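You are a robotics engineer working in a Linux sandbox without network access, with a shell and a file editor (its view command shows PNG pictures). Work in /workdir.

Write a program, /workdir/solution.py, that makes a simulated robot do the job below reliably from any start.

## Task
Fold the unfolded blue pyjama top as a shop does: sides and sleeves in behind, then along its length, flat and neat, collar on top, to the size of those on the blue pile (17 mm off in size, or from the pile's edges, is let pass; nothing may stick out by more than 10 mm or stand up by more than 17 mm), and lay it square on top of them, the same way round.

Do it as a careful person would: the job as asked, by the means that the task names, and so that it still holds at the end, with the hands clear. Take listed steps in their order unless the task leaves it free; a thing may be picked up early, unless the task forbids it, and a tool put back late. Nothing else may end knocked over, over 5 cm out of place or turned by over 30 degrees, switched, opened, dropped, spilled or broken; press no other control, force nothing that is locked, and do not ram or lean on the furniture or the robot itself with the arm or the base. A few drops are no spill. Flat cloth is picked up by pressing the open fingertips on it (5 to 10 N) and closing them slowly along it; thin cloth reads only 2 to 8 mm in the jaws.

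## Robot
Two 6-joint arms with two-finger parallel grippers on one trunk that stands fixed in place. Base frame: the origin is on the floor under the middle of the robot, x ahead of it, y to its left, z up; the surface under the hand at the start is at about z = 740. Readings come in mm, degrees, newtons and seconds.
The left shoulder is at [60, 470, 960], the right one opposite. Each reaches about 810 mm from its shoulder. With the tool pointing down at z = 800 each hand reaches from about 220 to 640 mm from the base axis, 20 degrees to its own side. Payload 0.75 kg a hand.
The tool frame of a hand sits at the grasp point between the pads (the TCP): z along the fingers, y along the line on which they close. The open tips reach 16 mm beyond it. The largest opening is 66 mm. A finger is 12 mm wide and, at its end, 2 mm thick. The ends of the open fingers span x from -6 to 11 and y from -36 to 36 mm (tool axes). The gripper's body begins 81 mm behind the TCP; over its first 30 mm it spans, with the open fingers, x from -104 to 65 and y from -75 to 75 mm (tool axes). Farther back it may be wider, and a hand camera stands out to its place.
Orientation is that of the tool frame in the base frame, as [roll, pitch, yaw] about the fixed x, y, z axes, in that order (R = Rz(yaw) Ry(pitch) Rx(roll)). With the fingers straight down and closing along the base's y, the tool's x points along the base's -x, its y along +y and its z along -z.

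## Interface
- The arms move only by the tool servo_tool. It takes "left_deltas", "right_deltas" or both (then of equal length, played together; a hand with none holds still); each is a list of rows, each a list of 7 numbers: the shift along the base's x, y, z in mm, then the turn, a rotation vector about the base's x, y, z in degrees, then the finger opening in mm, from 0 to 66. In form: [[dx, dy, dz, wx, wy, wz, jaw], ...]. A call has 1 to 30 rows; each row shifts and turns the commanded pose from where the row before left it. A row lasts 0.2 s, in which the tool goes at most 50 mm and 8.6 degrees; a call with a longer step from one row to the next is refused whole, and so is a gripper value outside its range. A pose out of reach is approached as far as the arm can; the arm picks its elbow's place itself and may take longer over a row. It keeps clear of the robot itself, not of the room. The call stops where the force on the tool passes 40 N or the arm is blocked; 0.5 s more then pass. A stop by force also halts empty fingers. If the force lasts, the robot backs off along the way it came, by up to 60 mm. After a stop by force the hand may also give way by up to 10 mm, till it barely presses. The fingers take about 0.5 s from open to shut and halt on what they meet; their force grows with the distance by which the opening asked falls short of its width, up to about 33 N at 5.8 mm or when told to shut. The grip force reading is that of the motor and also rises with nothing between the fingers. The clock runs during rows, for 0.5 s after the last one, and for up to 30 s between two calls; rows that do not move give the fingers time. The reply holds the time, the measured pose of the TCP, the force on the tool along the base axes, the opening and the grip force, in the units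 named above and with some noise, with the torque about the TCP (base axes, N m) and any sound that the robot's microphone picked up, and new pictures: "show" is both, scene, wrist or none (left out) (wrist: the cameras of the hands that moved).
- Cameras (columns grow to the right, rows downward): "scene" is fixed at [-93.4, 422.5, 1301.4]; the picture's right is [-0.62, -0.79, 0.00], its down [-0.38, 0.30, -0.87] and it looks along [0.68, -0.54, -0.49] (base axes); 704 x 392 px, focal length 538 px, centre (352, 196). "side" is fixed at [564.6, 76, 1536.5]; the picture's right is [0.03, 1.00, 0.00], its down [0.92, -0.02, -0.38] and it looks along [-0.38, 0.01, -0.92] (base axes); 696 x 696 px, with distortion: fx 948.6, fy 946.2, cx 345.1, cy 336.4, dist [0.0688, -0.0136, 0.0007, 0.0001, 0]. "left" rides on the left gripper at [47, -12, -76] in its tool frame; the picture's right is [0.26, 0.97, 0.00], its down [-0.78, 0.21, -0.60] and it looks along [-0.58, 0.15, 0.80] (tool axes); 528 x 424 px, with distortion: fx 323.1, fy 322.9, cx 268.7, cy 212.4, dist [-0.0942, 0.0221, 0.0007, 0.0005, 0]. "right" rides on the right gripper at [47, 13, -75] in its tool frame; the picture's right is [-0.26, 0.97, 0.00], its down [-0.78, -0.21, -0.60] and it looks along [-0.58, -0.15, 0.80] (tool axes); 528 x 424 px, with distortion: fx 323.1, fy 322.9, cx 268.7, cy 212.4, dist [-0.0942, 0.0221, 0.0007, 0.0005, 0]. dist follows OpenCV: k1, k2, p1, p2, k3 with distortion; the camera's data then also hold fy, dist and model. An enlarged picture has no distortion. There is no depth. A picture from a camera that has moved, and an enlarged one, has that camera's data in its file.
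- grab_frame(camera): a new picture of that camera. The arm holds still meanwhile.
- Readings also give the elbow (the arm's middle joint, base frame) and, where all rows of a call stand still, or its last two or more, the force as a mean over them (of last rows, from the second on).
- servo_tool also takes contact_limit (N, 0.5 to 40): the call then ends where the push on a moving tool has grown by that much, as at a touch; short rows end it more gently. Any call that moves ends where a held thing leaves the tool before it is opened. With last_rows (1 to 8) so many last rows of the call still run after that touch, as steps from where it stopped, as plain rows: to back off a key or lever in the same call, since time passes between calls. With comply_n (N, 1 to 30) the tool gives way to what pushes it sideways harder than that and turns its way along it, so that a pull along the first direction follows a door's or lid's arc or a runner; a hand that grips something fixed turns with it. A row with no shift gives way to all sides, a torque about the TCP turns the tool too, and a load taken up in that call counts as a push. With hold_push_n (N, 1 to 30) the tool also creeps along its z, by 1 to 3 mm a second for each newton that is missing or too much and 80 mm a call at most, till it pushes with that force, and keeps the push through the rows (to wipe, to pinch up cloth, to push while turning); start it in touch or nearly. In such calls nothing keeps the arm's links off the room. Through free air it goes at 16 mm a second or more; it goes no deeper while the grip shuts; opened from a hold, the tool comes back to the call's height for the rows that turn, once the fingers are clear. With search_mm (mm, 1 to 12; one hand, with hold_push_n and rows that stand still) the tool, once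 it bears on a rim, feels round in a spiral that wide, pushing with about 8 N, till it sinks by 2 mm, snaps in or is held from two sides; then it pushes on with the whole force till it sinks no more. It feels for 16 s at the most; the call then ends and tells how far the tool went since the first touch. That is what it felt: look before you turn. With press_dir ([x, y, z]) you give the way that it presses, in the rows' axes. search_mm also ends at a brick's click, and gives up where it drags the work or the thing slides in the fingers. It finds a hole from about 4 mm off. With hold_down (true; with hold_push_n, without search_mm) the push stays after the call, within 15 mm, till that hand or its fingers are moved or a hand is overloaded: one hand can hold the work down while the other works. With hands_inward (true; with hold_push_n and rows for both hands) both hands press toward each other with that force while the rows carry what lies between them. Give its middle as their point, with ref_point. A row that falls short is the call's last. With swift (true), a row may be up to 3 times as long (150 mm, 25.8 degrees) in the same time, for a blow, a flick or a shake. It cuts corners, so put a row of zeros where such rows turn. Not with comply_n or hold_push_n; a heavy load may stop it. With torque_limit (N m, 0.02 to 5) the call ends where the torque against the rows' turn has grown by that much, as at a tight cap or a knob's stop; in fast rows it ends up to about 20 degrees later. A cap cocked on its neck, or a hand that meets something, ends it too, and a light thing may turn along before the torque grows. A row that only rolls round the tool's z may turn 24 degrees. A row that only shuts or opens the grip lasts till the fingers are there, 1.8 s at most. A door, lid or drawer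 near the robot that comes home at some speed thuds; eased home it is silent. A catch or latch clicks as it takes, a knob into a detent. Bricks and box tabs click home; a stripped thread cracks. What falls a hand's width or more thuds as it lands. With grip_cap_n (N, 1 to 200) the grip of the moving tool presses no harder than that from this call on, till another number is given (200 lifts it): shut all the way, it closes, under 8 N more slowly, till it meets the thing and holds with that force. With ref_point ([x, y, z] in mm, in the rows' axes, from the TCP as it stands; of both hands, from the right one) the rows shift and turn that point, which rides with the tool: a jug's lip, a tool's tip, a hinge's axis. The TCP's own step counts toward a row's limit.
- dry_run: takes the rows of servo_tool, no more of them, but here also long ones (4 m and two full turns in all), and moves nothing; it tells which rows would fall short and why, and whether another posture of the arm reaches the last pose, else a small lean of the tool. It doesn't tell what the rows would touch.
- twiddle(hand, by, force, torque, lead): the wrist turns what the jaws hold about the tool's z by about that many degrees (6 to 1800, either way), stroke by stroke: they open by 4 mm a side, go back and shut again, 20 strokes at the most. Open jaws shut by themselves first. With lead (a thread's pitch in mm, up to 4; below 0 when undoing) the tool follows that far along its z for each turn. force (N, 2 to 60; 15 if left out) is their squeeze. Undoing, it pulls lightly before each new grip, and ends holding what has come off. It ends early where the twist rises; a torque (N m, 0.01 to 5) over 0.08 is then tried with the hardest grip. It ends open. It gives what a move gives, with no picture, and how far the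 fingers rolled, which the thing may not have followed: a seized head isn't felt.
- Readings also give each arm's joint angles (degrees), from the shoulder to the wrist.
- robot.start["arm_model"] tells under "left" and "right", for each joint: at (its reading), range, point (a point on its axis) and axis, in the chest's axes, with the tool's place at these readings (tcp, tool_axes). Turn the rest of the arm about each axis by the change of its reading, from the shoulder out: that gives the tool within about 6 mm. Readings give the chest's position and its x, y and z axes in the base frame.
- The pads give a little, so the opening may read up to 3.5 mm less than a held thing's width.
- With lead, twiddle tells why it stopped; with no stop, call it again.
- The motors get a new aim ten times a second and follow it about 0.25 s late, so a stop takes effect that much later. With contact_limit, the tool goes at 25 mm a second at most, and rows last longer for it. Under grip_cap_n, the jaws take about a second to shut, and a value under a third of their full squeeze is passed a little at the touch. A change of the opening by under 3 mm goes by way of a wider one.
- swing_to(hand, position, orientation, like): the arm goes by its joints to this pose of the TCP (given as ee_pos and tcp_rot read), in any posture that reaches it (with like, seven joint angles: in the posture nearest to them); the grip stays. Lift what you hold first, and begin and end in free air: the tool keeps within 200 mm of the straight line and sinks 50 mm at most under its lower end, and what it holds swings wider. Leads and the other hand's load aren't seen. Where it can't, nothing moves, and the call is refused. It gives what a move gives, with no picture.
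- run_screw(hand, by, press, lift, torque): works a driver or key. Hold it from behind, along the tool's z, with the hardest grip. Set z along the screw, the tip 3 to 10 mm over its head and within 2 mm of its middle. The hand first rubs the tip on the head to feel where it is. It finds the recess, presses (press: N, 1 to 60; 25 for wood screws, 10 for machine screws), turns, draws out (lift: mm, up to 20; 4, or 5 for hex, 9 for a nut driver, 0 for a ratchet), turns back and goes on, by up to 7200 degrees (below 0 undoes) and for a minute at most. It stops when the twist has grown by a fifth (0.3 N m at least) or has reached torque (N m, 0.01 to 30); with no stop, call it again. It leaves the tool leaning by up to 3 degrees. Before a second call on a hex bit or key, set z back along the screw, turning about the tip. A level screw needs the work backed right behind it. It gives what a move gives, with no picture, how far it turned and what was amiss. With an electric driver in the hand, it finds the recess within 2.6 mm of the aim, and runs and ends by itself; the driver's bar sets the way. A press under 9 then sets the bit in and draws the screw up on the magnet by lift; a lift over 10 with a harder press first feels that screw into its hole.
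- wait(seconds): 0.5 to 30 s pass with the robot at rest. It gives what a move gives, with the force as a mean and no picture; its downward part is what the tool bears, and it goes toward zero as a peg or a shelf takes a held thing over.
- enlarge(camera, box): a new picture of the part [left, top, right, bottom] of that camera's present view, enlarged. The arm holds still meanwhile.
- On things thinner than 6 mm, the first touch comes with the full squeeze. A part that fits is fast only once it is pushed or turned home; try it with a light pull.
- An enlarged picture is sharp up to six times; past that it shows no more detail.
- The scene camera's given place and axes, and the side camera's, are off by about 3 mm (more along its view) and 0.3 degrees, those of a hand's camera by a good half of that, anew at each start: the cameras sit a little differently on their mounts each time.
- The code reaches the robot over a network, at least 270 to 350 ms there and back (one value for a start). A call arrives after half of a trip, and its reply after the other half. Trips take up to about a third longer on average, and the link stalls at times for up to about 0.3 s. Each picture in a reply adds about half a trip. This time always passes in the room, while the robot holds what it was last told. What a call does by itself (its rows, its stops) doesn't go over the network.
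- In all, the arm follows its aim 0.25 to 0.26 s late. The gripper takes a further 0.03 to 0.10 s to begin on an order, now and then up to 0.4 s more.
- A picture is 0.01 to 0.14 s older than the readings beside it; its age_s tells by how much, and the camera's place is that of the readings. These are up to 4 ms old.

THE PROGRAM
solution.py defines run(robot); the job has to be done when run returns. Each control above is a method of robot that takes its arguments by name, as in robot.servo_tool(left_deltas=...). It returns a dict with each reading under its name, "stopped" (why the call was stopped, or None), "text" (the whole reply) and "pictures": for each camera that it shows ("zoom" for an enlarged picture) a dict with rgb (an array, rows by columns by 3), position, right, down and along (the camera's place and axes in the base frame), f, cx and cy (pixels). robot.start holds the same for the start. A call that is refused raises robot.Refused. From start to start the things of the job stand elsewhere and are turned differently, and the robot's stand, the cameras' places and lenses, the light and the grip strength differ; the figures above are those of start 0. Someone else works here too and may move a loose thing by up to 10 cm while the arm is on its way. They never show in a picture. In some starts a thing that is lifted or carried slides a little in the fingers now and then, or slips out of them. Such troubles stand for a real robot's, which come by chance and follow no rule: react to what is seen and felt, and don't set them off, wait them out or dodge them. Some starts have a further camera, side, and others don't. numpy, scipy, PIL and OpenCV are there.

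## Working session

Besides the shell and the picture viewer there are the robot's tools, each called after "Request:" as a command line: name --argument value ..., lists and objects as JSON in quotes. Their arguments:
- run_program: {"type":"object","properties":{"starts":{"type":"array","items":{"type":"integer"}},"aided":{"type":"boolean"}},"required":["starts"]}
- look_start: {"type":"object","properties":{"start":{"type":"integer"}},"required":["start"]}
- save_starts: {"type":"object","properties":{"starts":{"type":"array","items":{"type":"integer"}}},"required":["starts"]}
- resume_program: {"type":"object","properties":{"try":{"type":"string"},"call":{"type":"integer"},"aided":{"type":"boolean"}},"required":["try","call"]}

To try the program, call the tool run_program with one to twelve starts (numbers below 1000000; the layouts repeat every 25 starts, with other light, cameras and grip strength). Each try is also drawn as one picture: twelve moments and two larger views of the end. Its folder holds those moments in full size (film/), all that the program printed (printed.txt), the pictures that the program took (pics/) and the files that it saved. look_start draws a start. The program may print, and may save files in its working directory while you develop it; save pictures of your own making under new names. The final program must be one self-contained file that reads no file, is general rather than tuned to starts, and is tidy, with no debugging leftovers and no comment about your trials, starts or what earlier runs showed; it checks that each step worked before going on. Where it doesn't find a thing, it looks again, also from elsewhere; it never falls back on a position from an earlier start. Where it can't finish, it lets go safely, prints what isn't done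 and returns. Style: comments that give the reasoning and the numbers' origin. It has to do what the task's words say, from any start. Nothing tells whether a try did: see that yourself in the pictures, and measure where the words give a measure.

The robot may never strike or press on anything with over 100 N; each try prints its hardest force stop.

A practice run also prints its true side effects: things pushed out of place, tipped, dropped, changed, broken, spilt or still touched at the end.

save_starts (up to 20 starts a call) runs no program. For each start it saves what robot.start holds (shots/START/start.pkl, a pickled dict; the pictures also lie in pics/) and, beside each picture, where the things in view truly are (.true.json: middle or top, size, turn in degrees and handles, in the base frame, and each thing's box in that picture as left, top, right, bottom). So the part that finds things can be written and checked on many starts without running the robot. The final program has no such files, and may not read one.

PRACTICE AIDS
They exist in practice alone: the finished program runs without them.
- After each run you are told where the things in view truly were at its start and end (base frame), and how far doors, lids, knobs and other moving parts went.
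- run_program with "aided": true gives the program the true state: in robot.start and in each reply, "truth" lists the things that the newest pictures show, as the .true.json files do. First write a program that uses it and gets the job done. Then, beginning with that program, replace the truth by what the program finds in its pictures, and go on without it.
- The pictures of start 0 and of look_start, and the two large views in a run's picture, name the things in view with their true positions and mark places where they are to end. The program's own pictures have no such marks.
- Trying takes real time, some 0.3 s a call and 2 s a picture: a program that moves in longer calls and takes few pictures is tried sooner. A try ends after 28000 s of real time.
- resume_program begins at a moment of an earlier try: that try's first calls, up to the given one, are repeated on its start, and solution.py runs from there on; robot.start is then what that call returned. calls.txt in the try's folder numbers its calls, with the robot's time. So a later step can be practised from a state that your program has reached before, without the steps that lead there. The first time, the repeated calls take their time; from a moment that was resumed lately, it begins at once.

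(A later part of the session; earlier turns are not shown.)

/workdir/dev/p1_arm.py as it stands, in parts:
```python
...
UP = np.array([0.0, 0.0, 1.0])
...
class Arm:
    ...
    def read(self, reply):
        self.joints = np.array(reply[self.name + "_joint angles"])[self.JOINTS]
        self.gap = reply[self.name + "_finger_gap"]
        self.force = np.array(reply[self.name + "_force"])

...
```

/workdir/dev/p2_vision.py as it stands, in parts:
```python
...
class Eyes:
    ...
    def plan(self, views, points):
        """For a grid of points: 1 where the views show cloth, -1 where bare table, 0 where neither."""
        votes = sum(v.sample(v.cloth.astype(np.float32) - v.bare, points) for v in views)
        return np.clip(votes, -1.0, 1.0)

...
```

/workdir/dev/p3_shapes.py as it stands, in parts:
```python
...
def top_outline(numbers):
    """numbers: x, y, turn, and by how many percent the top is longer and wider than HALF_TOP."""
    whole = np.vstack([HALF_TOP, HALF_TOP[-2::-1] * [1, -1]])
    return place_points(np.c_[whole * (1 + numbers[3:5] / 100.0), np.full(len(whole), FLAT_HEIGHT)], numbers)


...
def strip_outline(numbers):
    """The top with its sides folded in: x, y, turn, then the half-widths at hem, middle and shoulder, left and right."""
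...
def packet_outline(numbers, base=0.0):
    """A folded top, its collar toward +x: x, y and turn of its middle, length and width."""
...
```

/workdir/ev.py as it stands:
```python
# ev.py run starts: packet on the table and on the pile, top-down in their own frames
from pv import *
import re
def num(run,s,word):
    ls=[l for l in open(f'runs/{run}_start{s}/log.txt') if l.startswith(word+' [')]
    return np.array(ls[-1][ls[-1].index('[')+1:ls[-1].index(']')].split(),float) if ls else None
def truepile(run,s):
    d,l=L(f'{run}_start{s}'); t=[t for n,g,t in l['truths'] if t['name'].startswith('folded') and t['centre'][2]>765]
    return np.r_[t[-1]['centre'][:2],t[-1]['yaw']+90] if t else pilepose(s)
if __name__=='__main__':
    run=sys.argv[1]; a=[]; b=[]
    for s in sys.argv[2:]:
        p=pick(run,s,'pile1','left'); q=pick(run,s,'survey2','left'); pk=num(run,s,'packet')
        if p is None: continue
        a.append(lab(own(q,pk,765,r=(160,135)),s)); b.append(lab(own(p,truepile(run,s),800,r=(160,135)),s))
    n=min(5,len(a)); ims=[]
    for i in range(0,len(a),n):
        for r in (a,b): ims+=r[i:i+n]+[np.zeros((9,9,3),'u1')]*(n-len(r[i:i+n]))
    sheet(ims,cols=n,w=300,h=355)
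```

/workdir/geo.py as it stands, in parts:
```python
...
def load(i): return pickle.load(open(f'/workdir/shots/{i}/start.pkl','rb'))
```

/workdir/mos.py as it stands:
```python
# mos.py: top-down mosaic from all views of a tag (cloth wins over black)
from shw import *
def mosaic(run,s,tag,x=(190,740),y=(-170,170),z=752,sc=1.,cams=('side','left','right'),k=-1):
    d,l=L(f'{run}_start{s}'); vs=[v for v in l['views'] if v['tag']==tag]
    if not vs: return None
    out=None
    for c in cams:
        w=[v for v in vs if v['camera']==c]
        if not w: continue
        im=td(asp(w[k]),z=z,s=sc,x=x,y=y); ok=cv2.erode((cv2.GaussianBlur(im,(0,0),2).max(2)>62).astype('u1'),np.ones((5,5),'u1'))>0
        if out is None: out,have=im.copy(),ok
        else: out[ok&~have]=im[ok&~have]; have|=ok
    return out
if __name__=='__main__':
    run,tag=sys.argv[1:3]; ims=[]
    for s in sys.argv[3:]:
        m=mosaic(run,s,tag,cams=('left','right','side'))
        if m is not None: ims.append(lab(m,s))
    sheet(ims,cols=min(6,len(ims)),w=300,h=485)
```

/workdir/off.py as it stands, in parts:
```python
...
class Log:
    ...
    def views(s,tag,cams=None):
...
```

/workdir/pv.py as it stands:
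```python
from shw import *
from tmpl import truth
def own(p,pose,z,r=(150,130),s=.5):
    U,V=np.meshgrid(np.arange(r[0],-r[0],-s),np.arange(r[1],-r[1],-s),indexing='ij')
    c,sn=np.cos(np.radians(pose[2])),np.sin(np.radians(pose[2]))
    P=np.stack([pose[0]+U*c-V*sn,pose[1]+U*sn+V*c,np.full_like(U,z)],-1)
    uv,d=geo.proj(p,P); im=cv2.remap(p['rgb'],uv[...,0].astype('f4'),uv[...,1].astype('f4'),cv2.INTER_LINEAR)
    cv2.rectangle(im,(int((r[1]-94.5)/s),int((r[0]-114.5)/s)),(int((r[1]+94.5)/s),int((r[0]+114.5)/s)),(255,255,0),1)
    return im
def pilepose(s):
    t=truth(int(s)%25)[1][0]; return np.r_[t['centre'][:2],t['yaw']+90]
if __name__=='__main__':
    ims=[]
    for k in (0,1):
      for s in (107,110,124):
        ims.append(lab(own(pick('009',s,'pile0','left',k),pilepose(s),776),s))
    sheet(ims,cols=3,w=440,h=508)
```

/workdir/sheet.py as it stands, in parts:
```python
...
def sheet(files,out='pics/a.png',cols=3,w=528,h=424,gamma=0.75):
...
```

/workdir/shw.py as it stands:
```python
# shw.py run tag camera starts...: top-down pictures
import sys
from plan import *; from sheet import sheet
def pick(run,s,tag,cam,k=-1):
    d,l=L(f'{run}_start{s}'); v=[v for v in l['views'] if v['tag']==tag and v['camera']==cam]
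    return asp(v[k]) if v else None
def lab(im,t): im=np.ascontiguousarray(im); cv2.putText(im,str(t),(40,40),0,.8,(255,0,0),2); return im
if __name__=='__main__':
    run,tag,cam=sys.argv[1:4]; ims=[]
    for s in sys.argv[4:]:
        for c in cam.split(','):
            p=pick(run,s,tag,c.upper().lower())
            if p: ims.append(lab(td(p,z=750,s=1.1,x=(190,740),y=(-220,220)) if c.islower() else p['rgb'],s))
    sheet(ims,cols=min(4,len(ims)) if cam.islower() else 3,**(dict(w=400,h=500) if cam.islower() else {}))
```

```bash
cd /workdir && grep -n "^BASE" -A3 runs/015_start200/solution.py | cut -c1-400;  grep -n "^BASE" -A3 runs/017_start300/solution.py | cut -c1-400; grep -n "^BASE" -A2 runs/011_start100/solution.py | cut -c1-400; grep -n "^VAR" -A12 runs/017_start300/solution.py | cut -c1-200; python3 - <<'E'
from ev import *
ims=[]
for s in (531,536,534,528):
    for tag in ('hang','bring','lay3'):
        ims.append(lab(pick('020',s,tag,'left')['rgb'].copy(),f'{s} {tag}'))
sheet(ims,cols=3,w=440,h=353)
E
```

```text
673:BASE=dict(bite=26,slean=6,hem=690,pu=-170,pv=125,pf=4,vc=90,du=-24,bulge=5,peak=.6,ss=np.arange(1,9)/10,hbite=25,hout=14,hin=13,hlean=15,tip=9,twist=25,tend=-25,H=150,back=90,pitch=12,R=198,th=(96,54),d=-30,layz=38,sweep=.45,
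674-  cbite=35,clean=20,cu=0,cH=130,cH1=95,cpace=25,out=20,way=[(-45,127),(0,107),(20,76)])
675-LOW=dict(cH=110,cH1=80,way=[(-45,105),(0,90),(20,66)])
676-VAR={207:dict(),
698:BASE=dict(bite=26,slean=0,hem=705,pu=-175,pv=115,pf=4,vc=90,du=-21,bulge=5,peak=.6,ss=np.arange(1,9)/10,hbite=25,hout=16,hin=15,hlean=17,tip=6,twist=15,tend=-25,H=150,back=95,pitch=12,R=198,th=(96,54),d=-14,layz=38,sweep=.45,
699-  cbite=42,clean=20,cu=0,cH=130,cH1=90,cpace=25,out=20,way=[(-45,127),(0,107),(20,76)],
700-  fold=False,fbite=30,flean=15,fH=275,fu=125,fH2=235,fz=66,fend=-12)
701-T10=dict(tip=10,hem=712); T0=dict(tip=0,hem=700)
627:BASE=dict(bite=26,hem=690,pu=-170,pv=125,pf=4,vc=91,du=-20,bulge=5,peak=.6,ss=np.arange(1,9)/10,hbite=25,hout=16,hin=15,hlean=17,tip=10,twist=15,H=120,back=70,pitch=18,apex=150,step=140,d=8,layz=28,sweep=.3,
628-  cbite=35,clean=20,cu=5,cH=150,cH1=110,cpace=25,out=20,way=[(0,108),(45,70),(68,30),(70,24)])
629-SW=(.2,.5,.8)
702:VAR={307:dict(T10,fold=True),
703- 318:dict(T0,fold=True,fbite=22,flean=8),
704- 324:dict(fold=True,fu=145,fH2=215),
705- 301:dict(T10,fold=True,fbite=38,fu=105),
706- 310:dict(fold=True,fz=80,fend=-20),
707- 314:dict(T0,fold=True,fz=56,fend=-5),
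708- 300:dict(T10),
709- 320:dict(cH=110,cH1=80,way=[(-45,105),(0,90),(20,66)]),
710- 302:dict(T0,cu=-15),
711- 323:dict(cu=12,cH=105,cH1=70,way=[(-45,90),(0,75),(20,62)]),
712-}
713-def main(robot):
714-    rig=Rig(robot); rig.V0=rig.eyes.views(robot.start); v=dict(BASE,**VAR[robot.num])
```

View /workdir/pics/a.png

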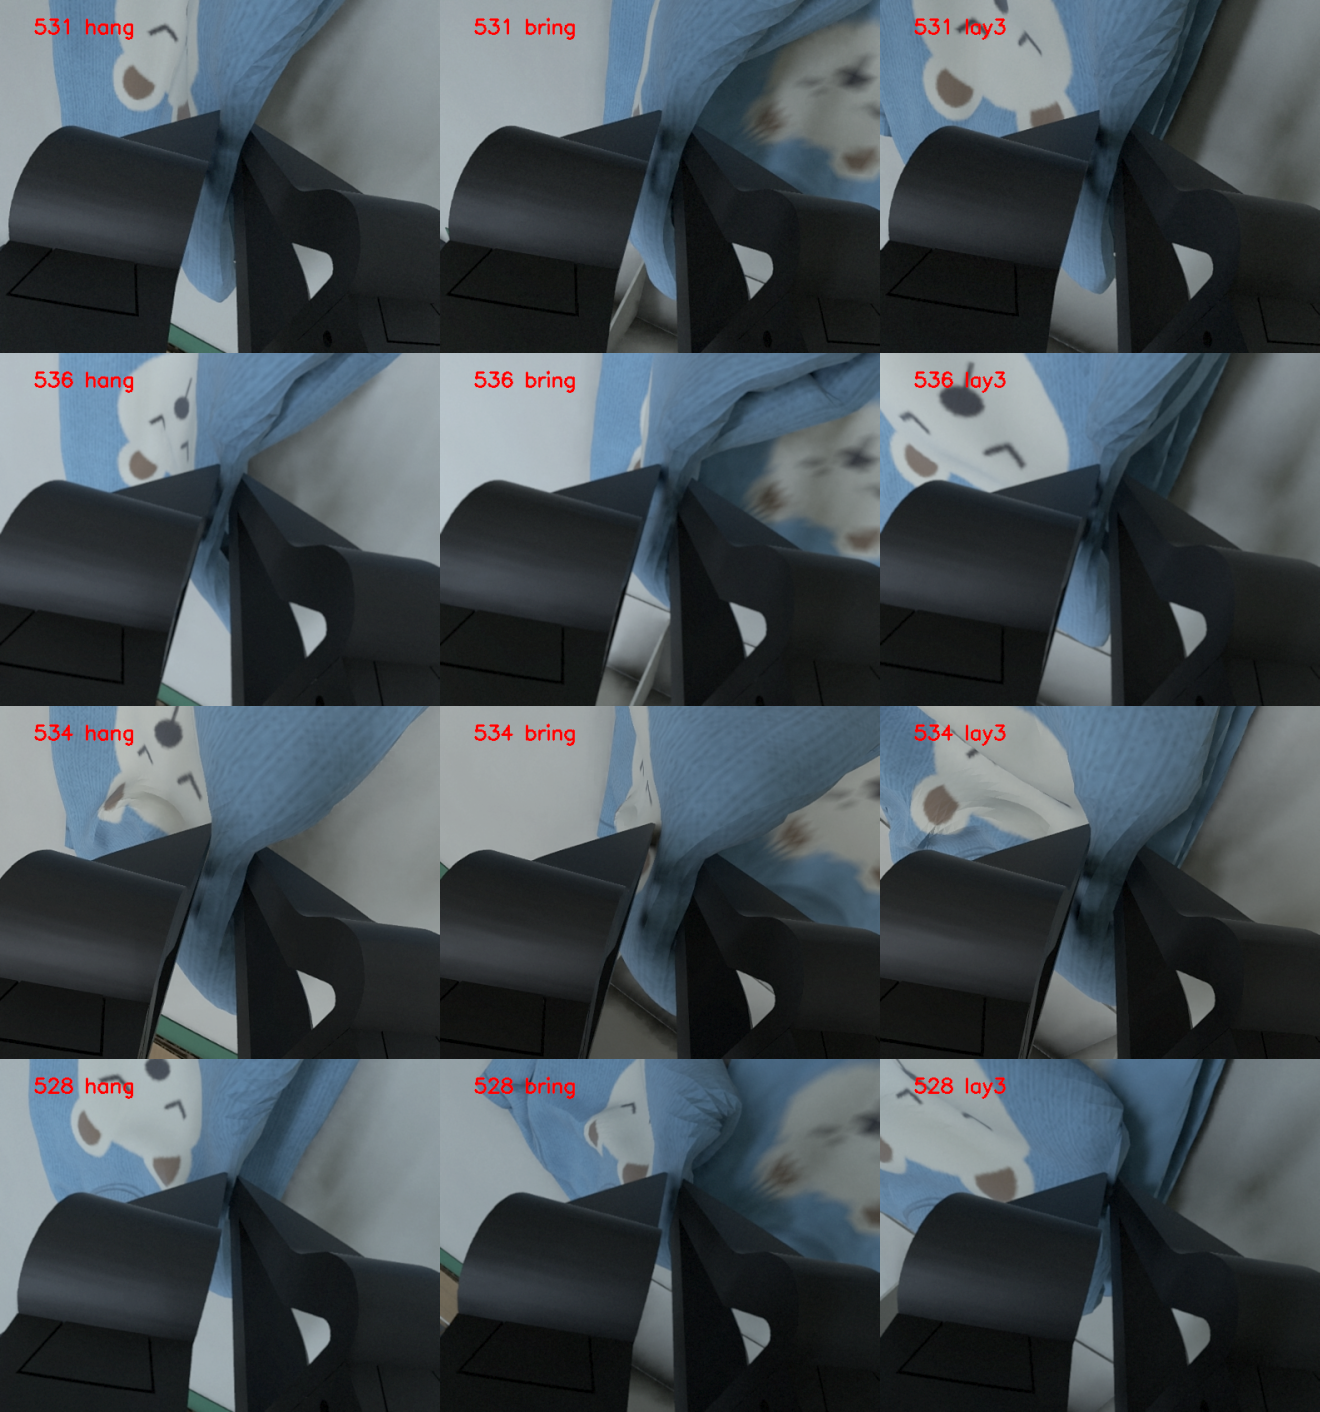

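```bash
cd /workdir && cat > t_chk.py <<'E'
from off import *
import re,glob
from ev import num
def marks(outline):
    ends=np.roll(outline,-1,axis=0); M=[];N=[]
    for a,b in zip(outline,ends):
        k=int(np.linalg.norm(b-a)/5)+1; M.append(np.linspace(a,b,k,endpoint=False)); n=np.cross(b-a,UP); N.append(np.tile(n/np.linalg.norm(n),(k,1)))
    return np.vstack(M),np.vstack(N)
def wrong(eyes,views,outline,margin=12):
    M,N=marks(outline); M=M+eyes.table*UP
    v=eyes.plan(views,np.stack([M-margin*N,M+margin*N]))*[[1],[-1]]
    return '%.2f/%d'%((v<-.5).sum()/max(1,(abs(v)>.5).sum()),(abs(v)>.5).sum())
for run in sys.argv[1:]:
  for d in sorted(glob.glob(f'runs/{run}_start*')):
    s=d.split('start')[1]; L=Log(run,s); txt=open(d+'/log.txt').read()
    top=num(run,s,'top'); sq=num(run,s,'squared'); pile=num(run,s,'pile'); pk=num(run,s,'packet'); st=num(run,s,'strip')
    l=[x for x in txt.split('\n') if x.startswith('squared')][0]; goal=np.array(l.split('[')[2].split(']')[0].split(),float)
    pc=re.findall(r'^pile .*\[(0\.\d\d)\d*, (0\.\d\d)',txt,re.M)
    covs=[float(x.split()[-1]) for x in txt.split('\n') if x.split()[:1] in(['squared'],['strip'],['packet'])]
    H=L.views('hover'); n0=H[0].n; H0=[v for v in H if v.n==n0]
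    print(s,'sq',(sq-goal)[:3],'pile',[f'{a}/{b}' for a,b in pc],'cov',np.round(np.array(covs)*100),'cal',max(wrong(L.eyes,[v],top_outline(top)) for v in L.views('calibrate')),'slv',wrong(L.eyes,H0,top_outline(sq)),wrong(L.eyes,H0,top_outline(sq+[20,0,0,0,0])),wrong(L.eyes,H0,top_outline(sq+[0,20,0,0,0])),
      'sh',wrong(L.eyes,[v for v in H if v.n==H[2].n],strip_outline(st)),'pk',wrong(L.eyes,[v for v in H if v.n==H[4].n],packet_outline(pk)),wrong(L.eyes,[v for v in H if v.n==H[4].n],packet_outline(pk+[0,20,0,0,0])))
E
python3 t_chk.py 019 020; grep -h "close\b" runs/018_start41[269]/log.txt | grep -o "close .*" | grep -v "| r" | cut -c1-120;  grep -h "hang" runs/018_start41[269]/log.txt | cut -c1-140
```

```text
500 sq [ 1.9  5.4 -0.9] pile ['0.79/0.69', '0.88/0.76'] cov [99. 97. 99.] cal 0.01/377 slv 0.00/145 0.17/189 0.32/161 sh 0.00/112 pk 0.01/101 0.28/117
501 sq [-0.1  1.6  1.9] pile ['0.94/0.85', '0.94/0.81'] cov [67. 89. 97.] cal 0.01/410 slv 0.00/105 0.22/137 0.25/138 sh 0.00/120 pk 0.06/93 0.35/112
502 sq [-2.6 -0.5  0.1] pile ['0.92/0.78', '0.96/0.83'] cov [92. 92. 94.] cal 0.01/372 slv 0.00/118 0.17/157 0.36/141 sh 0.00/121 pk 0.04/114 0.33/130
507 sq [-2.  -0.4  0.4] pile ['0.93/0.81', '0.85/0.95'] cov [86. 91. 98.] cal 0.01/404 slv 0.00/110 0.18/145 0.28/139 sh 0.00/115 pk 0.20/90 0.44/100
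508 sq [-2.3  0.1  0.2] pile ['0.98/0.83', '0.93/0.81'] cov [76. 91. 97.] cal 0.01/375 slv 0.00/120 0.17/157 0.32/150 sh 0.00/117 pk 0.10/81 0.35/99
510 sq [-2.9 -2.1 -0.3] pile ['0.96/0.83', '0.93/0.83'] cov [ 83.  90. 100.] cal 0.01/488 slv 0.00/126 0.20/162 0.34/157 sh 0.00/105 pk 0.00/100 0.28/116
512 sq [-3.9  1.2  0.3] pile ['0.86/0.71', '0.96/0.81'] cov [ 86.  92. 100.] cal 0.01/316 slv 0.00/112 0.18/149 0.29/147 sh 0.00/121 pk 0.01/98 0.31/112
514 sq [ 2.8 -0.5  2. ] pile ['0.94/0.83', '0.94/0.83'] cov [89. 87. 98.] cal 0.01/494 slv 0.00/125 0.18/164 0.33/162 sh 0.00/103 pk 0.07/97 0.34/114
516 sq [-1.3  3.4 -0.2] pile ['0.72/0.86', '0.78/0.93'] cov [88. 87. 98.] cal 0.01/446 slv 0.00/110 0.18/146 0.30/131 sh 0.00/112 pk 0.04/94 0.29/110
519 sq [-0.7 -1.5  1.3] pile ['0.96/0.84'] cov [66. 89. 92.] cal 0.01/418 slv 0.00/114 0.21/146 0.26/128 sh 0.00/110 pk 0.10/131 0.45/136
520 sq [-1.8  2.   0.2] pile ['0.92/0.78', '0.95/0.83'] cov [98. 99. 99.] cal 0.01/480 slv 0.00/110 0.18/146 0.26/129 sh 0.00/111 pk 0.05/88 0.35/107
523 sq [-2.3  2.4  1.1] pile ['0.92/0.81', '0.94/0.83'] cov [74. 89. 98.] cal 0.01/407 slv 0.00/128 0.17/163 0.33/143 sh 0.00/114 pk 0.07/109 0.34/125
525 sq [ 0.9  3.8 -0.9] pile ['0.80/0.72', '0.88/0.78'] cov [94. 92. 99.] cal 0.01/372 slv 0.00/127 0.17/163 0.31/150 sh 0.01/117 pk 0.01/113 0.41/126
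526 sq [0.  6.2 2.9] pile ['0.94/0.85', '0.94/0.83'] cov [ 64.  86. 100.] cal 0.01/514 slv 0.01/123 0.18/158 0.32/149 sh 0.00/105 pk 0.04/100 0.36/126
527 sq [-1.2  3.   1.1] pile ['0.91/0.77', '0.94/0.82'] cov [70. 91. 99.] cal 0.01/351 slv 0.02/129 0.20/171 0.26/139 sh 0.00/113 pk 0.03/115 0.38/130
528 sq [ 2.4 -0.9  1.6] pile ['0.98/0.86', '0.94/0.84'] cov [85. 91. 95.] cal 0.01/472 slv 0.01/132 0.17/168 0.29/140 sh 0.00/116 pk 0.13/99 0.43/113
530 sq [-2.5 -0.5 -0.1] pile ['0.96/0.85', '0.96/0.83'] cov [90. 93. 94.] cal 0.02/319 slv 0.00/103 0.19/141 0.29/133 sh 0.00/113 pk 0.14/84 0.36/100
531 sq [-3.   0.6  1.1] pile ['0.96/0.83', '0.94/0.83'] cov [90. 89. 97.] cal 0.01/524 slv 0.00/119 0.18/160 0.30/145 sh 0.00/98 pk 0.00/107 0.36/123
533 sq [-2.6 -0.4  0.4] pile ['0.98/0.85', '0.93/0.85'] cov [ 89.  91. 100.] cal 0.01/389 slv 0.00/143 0.17/190 0.34/167 sh 0.00/112 pk 0.05/111 0.43/127
534 sq [-1.7  1.3 -0.2] pile ['0.83/0.95', '0.83/0.94'] cov [87. 88. 99.] cal 0.02/251 slv 0.00/134 0.16/170 0.38/145 sh 0.00/114 pk 0.08/131 0.43/141
536 sq [0.7 1.8 2.5] pile ['0.97/0.84', '0.96/0.83'] cov [ 87.  91. 100.] cal 0.01/438 slv 0.00/122 0.18/162 0.32/155 sh 0.00/104 pk 0.04/112 0.33/132
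538 sq [-0.9 -1.6  0.7] pile ['0.94/0.82', '0.94/0.83'] cov [72. 91. 96.] cal 0.01/465 slv 0.00/128 0.21/161 0.32/154 sh 0.00/118 pk 0.00/106 0.35/121
540 sq [-3.2  0.8  0.4] pile ['0.87/0.73', '0.94/0.84'] cov [88. 92. 99.] cal 0.01/386 slv 0.00/109 0.19/151 0.28/127 sh 0.00/119 pk 0.01/96 0.39/116
542 sq [-2.5  0.5 -0.1] pile ['0.92/0.79', '0.93/0.81'] cov [83. 92. 91.] cal 0.01/372 slv 0.00/94 0.22/123 0.32/125 sh 0.00/122 pk 0.12/135 0.36/145
close | l [486.9  11.9 747.5] e=[  9.1 -28.3  -1.6] F=[-0.7  4.5 12.5] gap=7.9
close | l [485.1  22.2 749.5] e=[  6.2 -33.1  -4.1] F=[-4.4  6.6 11.5] gap=6.6
close | l [486.9  -2.7 748.4] e=[  4.2 -31.4  -0.4] F=[-4.9  6.9 12.3] gap=7.8
#46 102.7s rt704 carry hang | l [475.9  27.9 803.4] e=[ -2.9   3.9 -10.8] F=[ 4.9 -4.3 -2.2] gap=7.3
#46 107.4s rt770 carry hang | l [478.7  38.5 805.4] e=[ 0.1  3.8 -9.2] F=[ 5.4 -5.2 -2.5] gap=5.3
#46 104.4s rt747 carry hang | l [481.6  13.7 801.2] e=[ -1.9   1.5 -13.9] F=[ 5.5 -6.8 -1.1] gap=7.5
```

```bash
cd /workdir && cat > t_sq.py <<'E'
from off import *
import cv2
from ev import num,lab,sheet
from mos import mosaic
ims=[]
for run,s in [a.split('_') for a in sys.argv[1:]]:
    sq=num(run,s,'squared'); top=num(run,s,'top'); print(s,top,sq)
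    im=np.ascontiguousarray(mosaic(run,s,'survey0',x=(220,760),y=(-340,260),z=744,cams=('side','left','right')))
    P=top_outline(sq); cv2.polylines(im,[np.int32(np.c_[260-P[:,1],760-P[:,0]])],True,(255,255,0),1); ims.append(lab(im,s))
sheet(ims,cols=3,w=600,h=540)
E
python3 t_sq.py 020_526 019_519 020_527 020_538 019_523 019_508; python3 - <<'E'
import pickle
l=pickle.load(open('/workdir/runs/018_start412/log.pkl','rb')); print([(v['n'],v['tag'],v['camera']) for v in l['views']][-16:])
E
```

```text
526 [662.  -14.2  12.5  -0.2   0. ] [706.  -43.8   2.9  -0.2   0. ]
519 [669.3 -28.8   8.6  -0.1   0.1] [705.3 -51.5   1.3  -0.1   0.1]
527 [671.5   4.8   7.2  -0.2  -0.1] [704.8 -22.    1.1  -0.2  -0.1]
538 [656.5   4.8  10.6  -0.1   0.1] [705.1 -29.1   0.7  -0.1   0.1]
523 [672.9 -25.2   6.7  -0.1   0.1] [703.7 -46.    1.1  -0.1   0.1]
508 [656.8 -22.7   6.3  -0.2   0.1] [703.7 -41.9   0.2  -0.2   0.1]
[(34, 'open2', 'right'), (34, 'open2', 'left'), (35, 'sweep', 'right'), (35, 'sweep', 'left'), (37, 'survey2', 'scene'), (37, 'survey2', 'right'), (37, 'survey2', 'left'), (38, 'survey2', 'side'), (40, 'pile2', 'left'), (42, 'hover', 'left'), (45, 'close', 'left'), (48, 'lay3', 'scene'), (48, 'lay3', 'left'), (51, 'pile1', 'left'), (52, 'pile1', 'side'), (55, 'pile3', 'left')]
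```

View /workdir/pics/a.png

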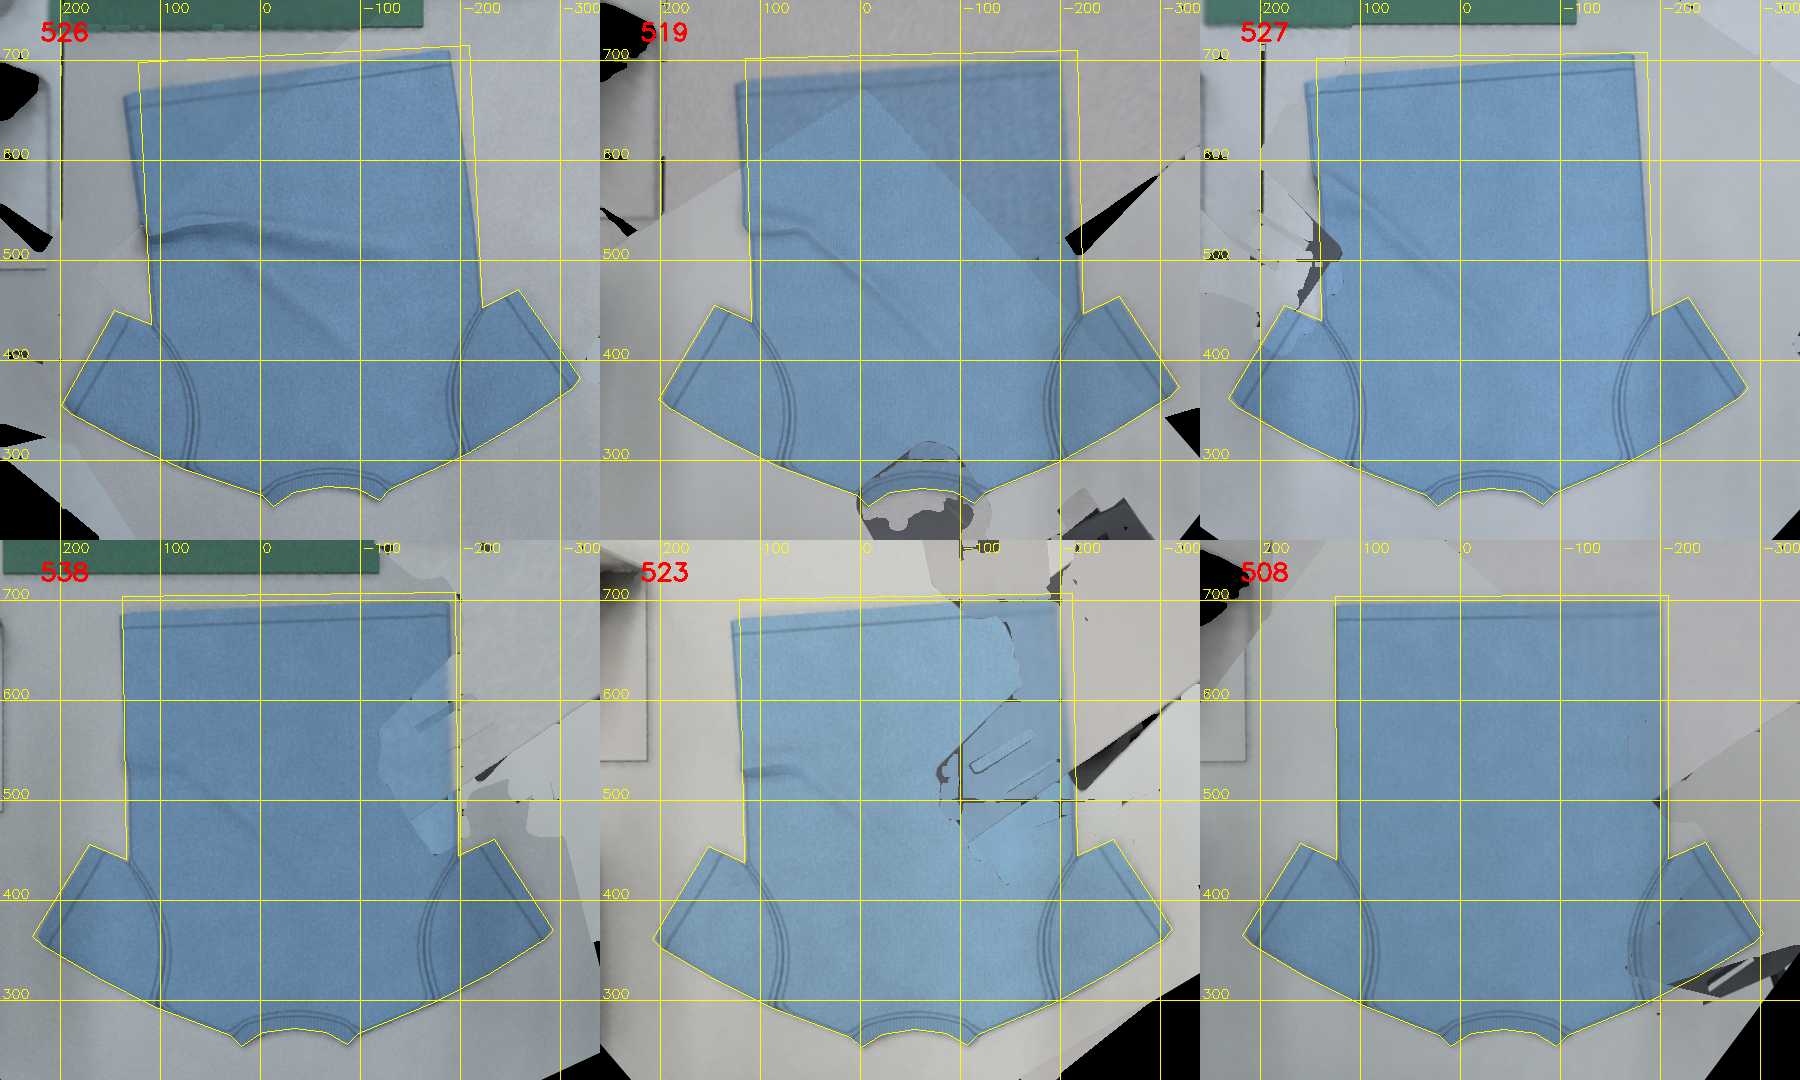

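```bash
cd /workdir && cat > t_hang.py <<'E'
from ev import *
import re
ims=[]
for run,s in [a.split('_') for a in sys.argv[1:]]:
    pk=num(run,s,'packet'); l=[x for x in open(f'runs/{run}_start{s}/log.txt') if ' hang |' in x][-1]; tip=np.array(l.split('[')[1].split(']')[0].split(),float)
    im=own(pick(run,s,'hang','left'),[tip[0],tip[1],pk[2]],748,r=(100,80))
    for k in range(-80,100,20): cv2.line(im,(0,(100-k)*2),(320,(100-k)*2),(255,255,0) if k==0 else (120,120,0),1); cv2.line(im,((80-k)*2,0),((80-k)*2,400),(255,255,0) if k==0 else (120,120,0),1)
    ims.append(lab(im,s))
sheet(ims,cols=6,w=290,h=362)
E
python3 t_hang.py 020_528 020_531 020_536 020_534 020_538 020_540 019_508 019_519 019_502 019_507 019_523 019_520
```

```text
(no output)
```

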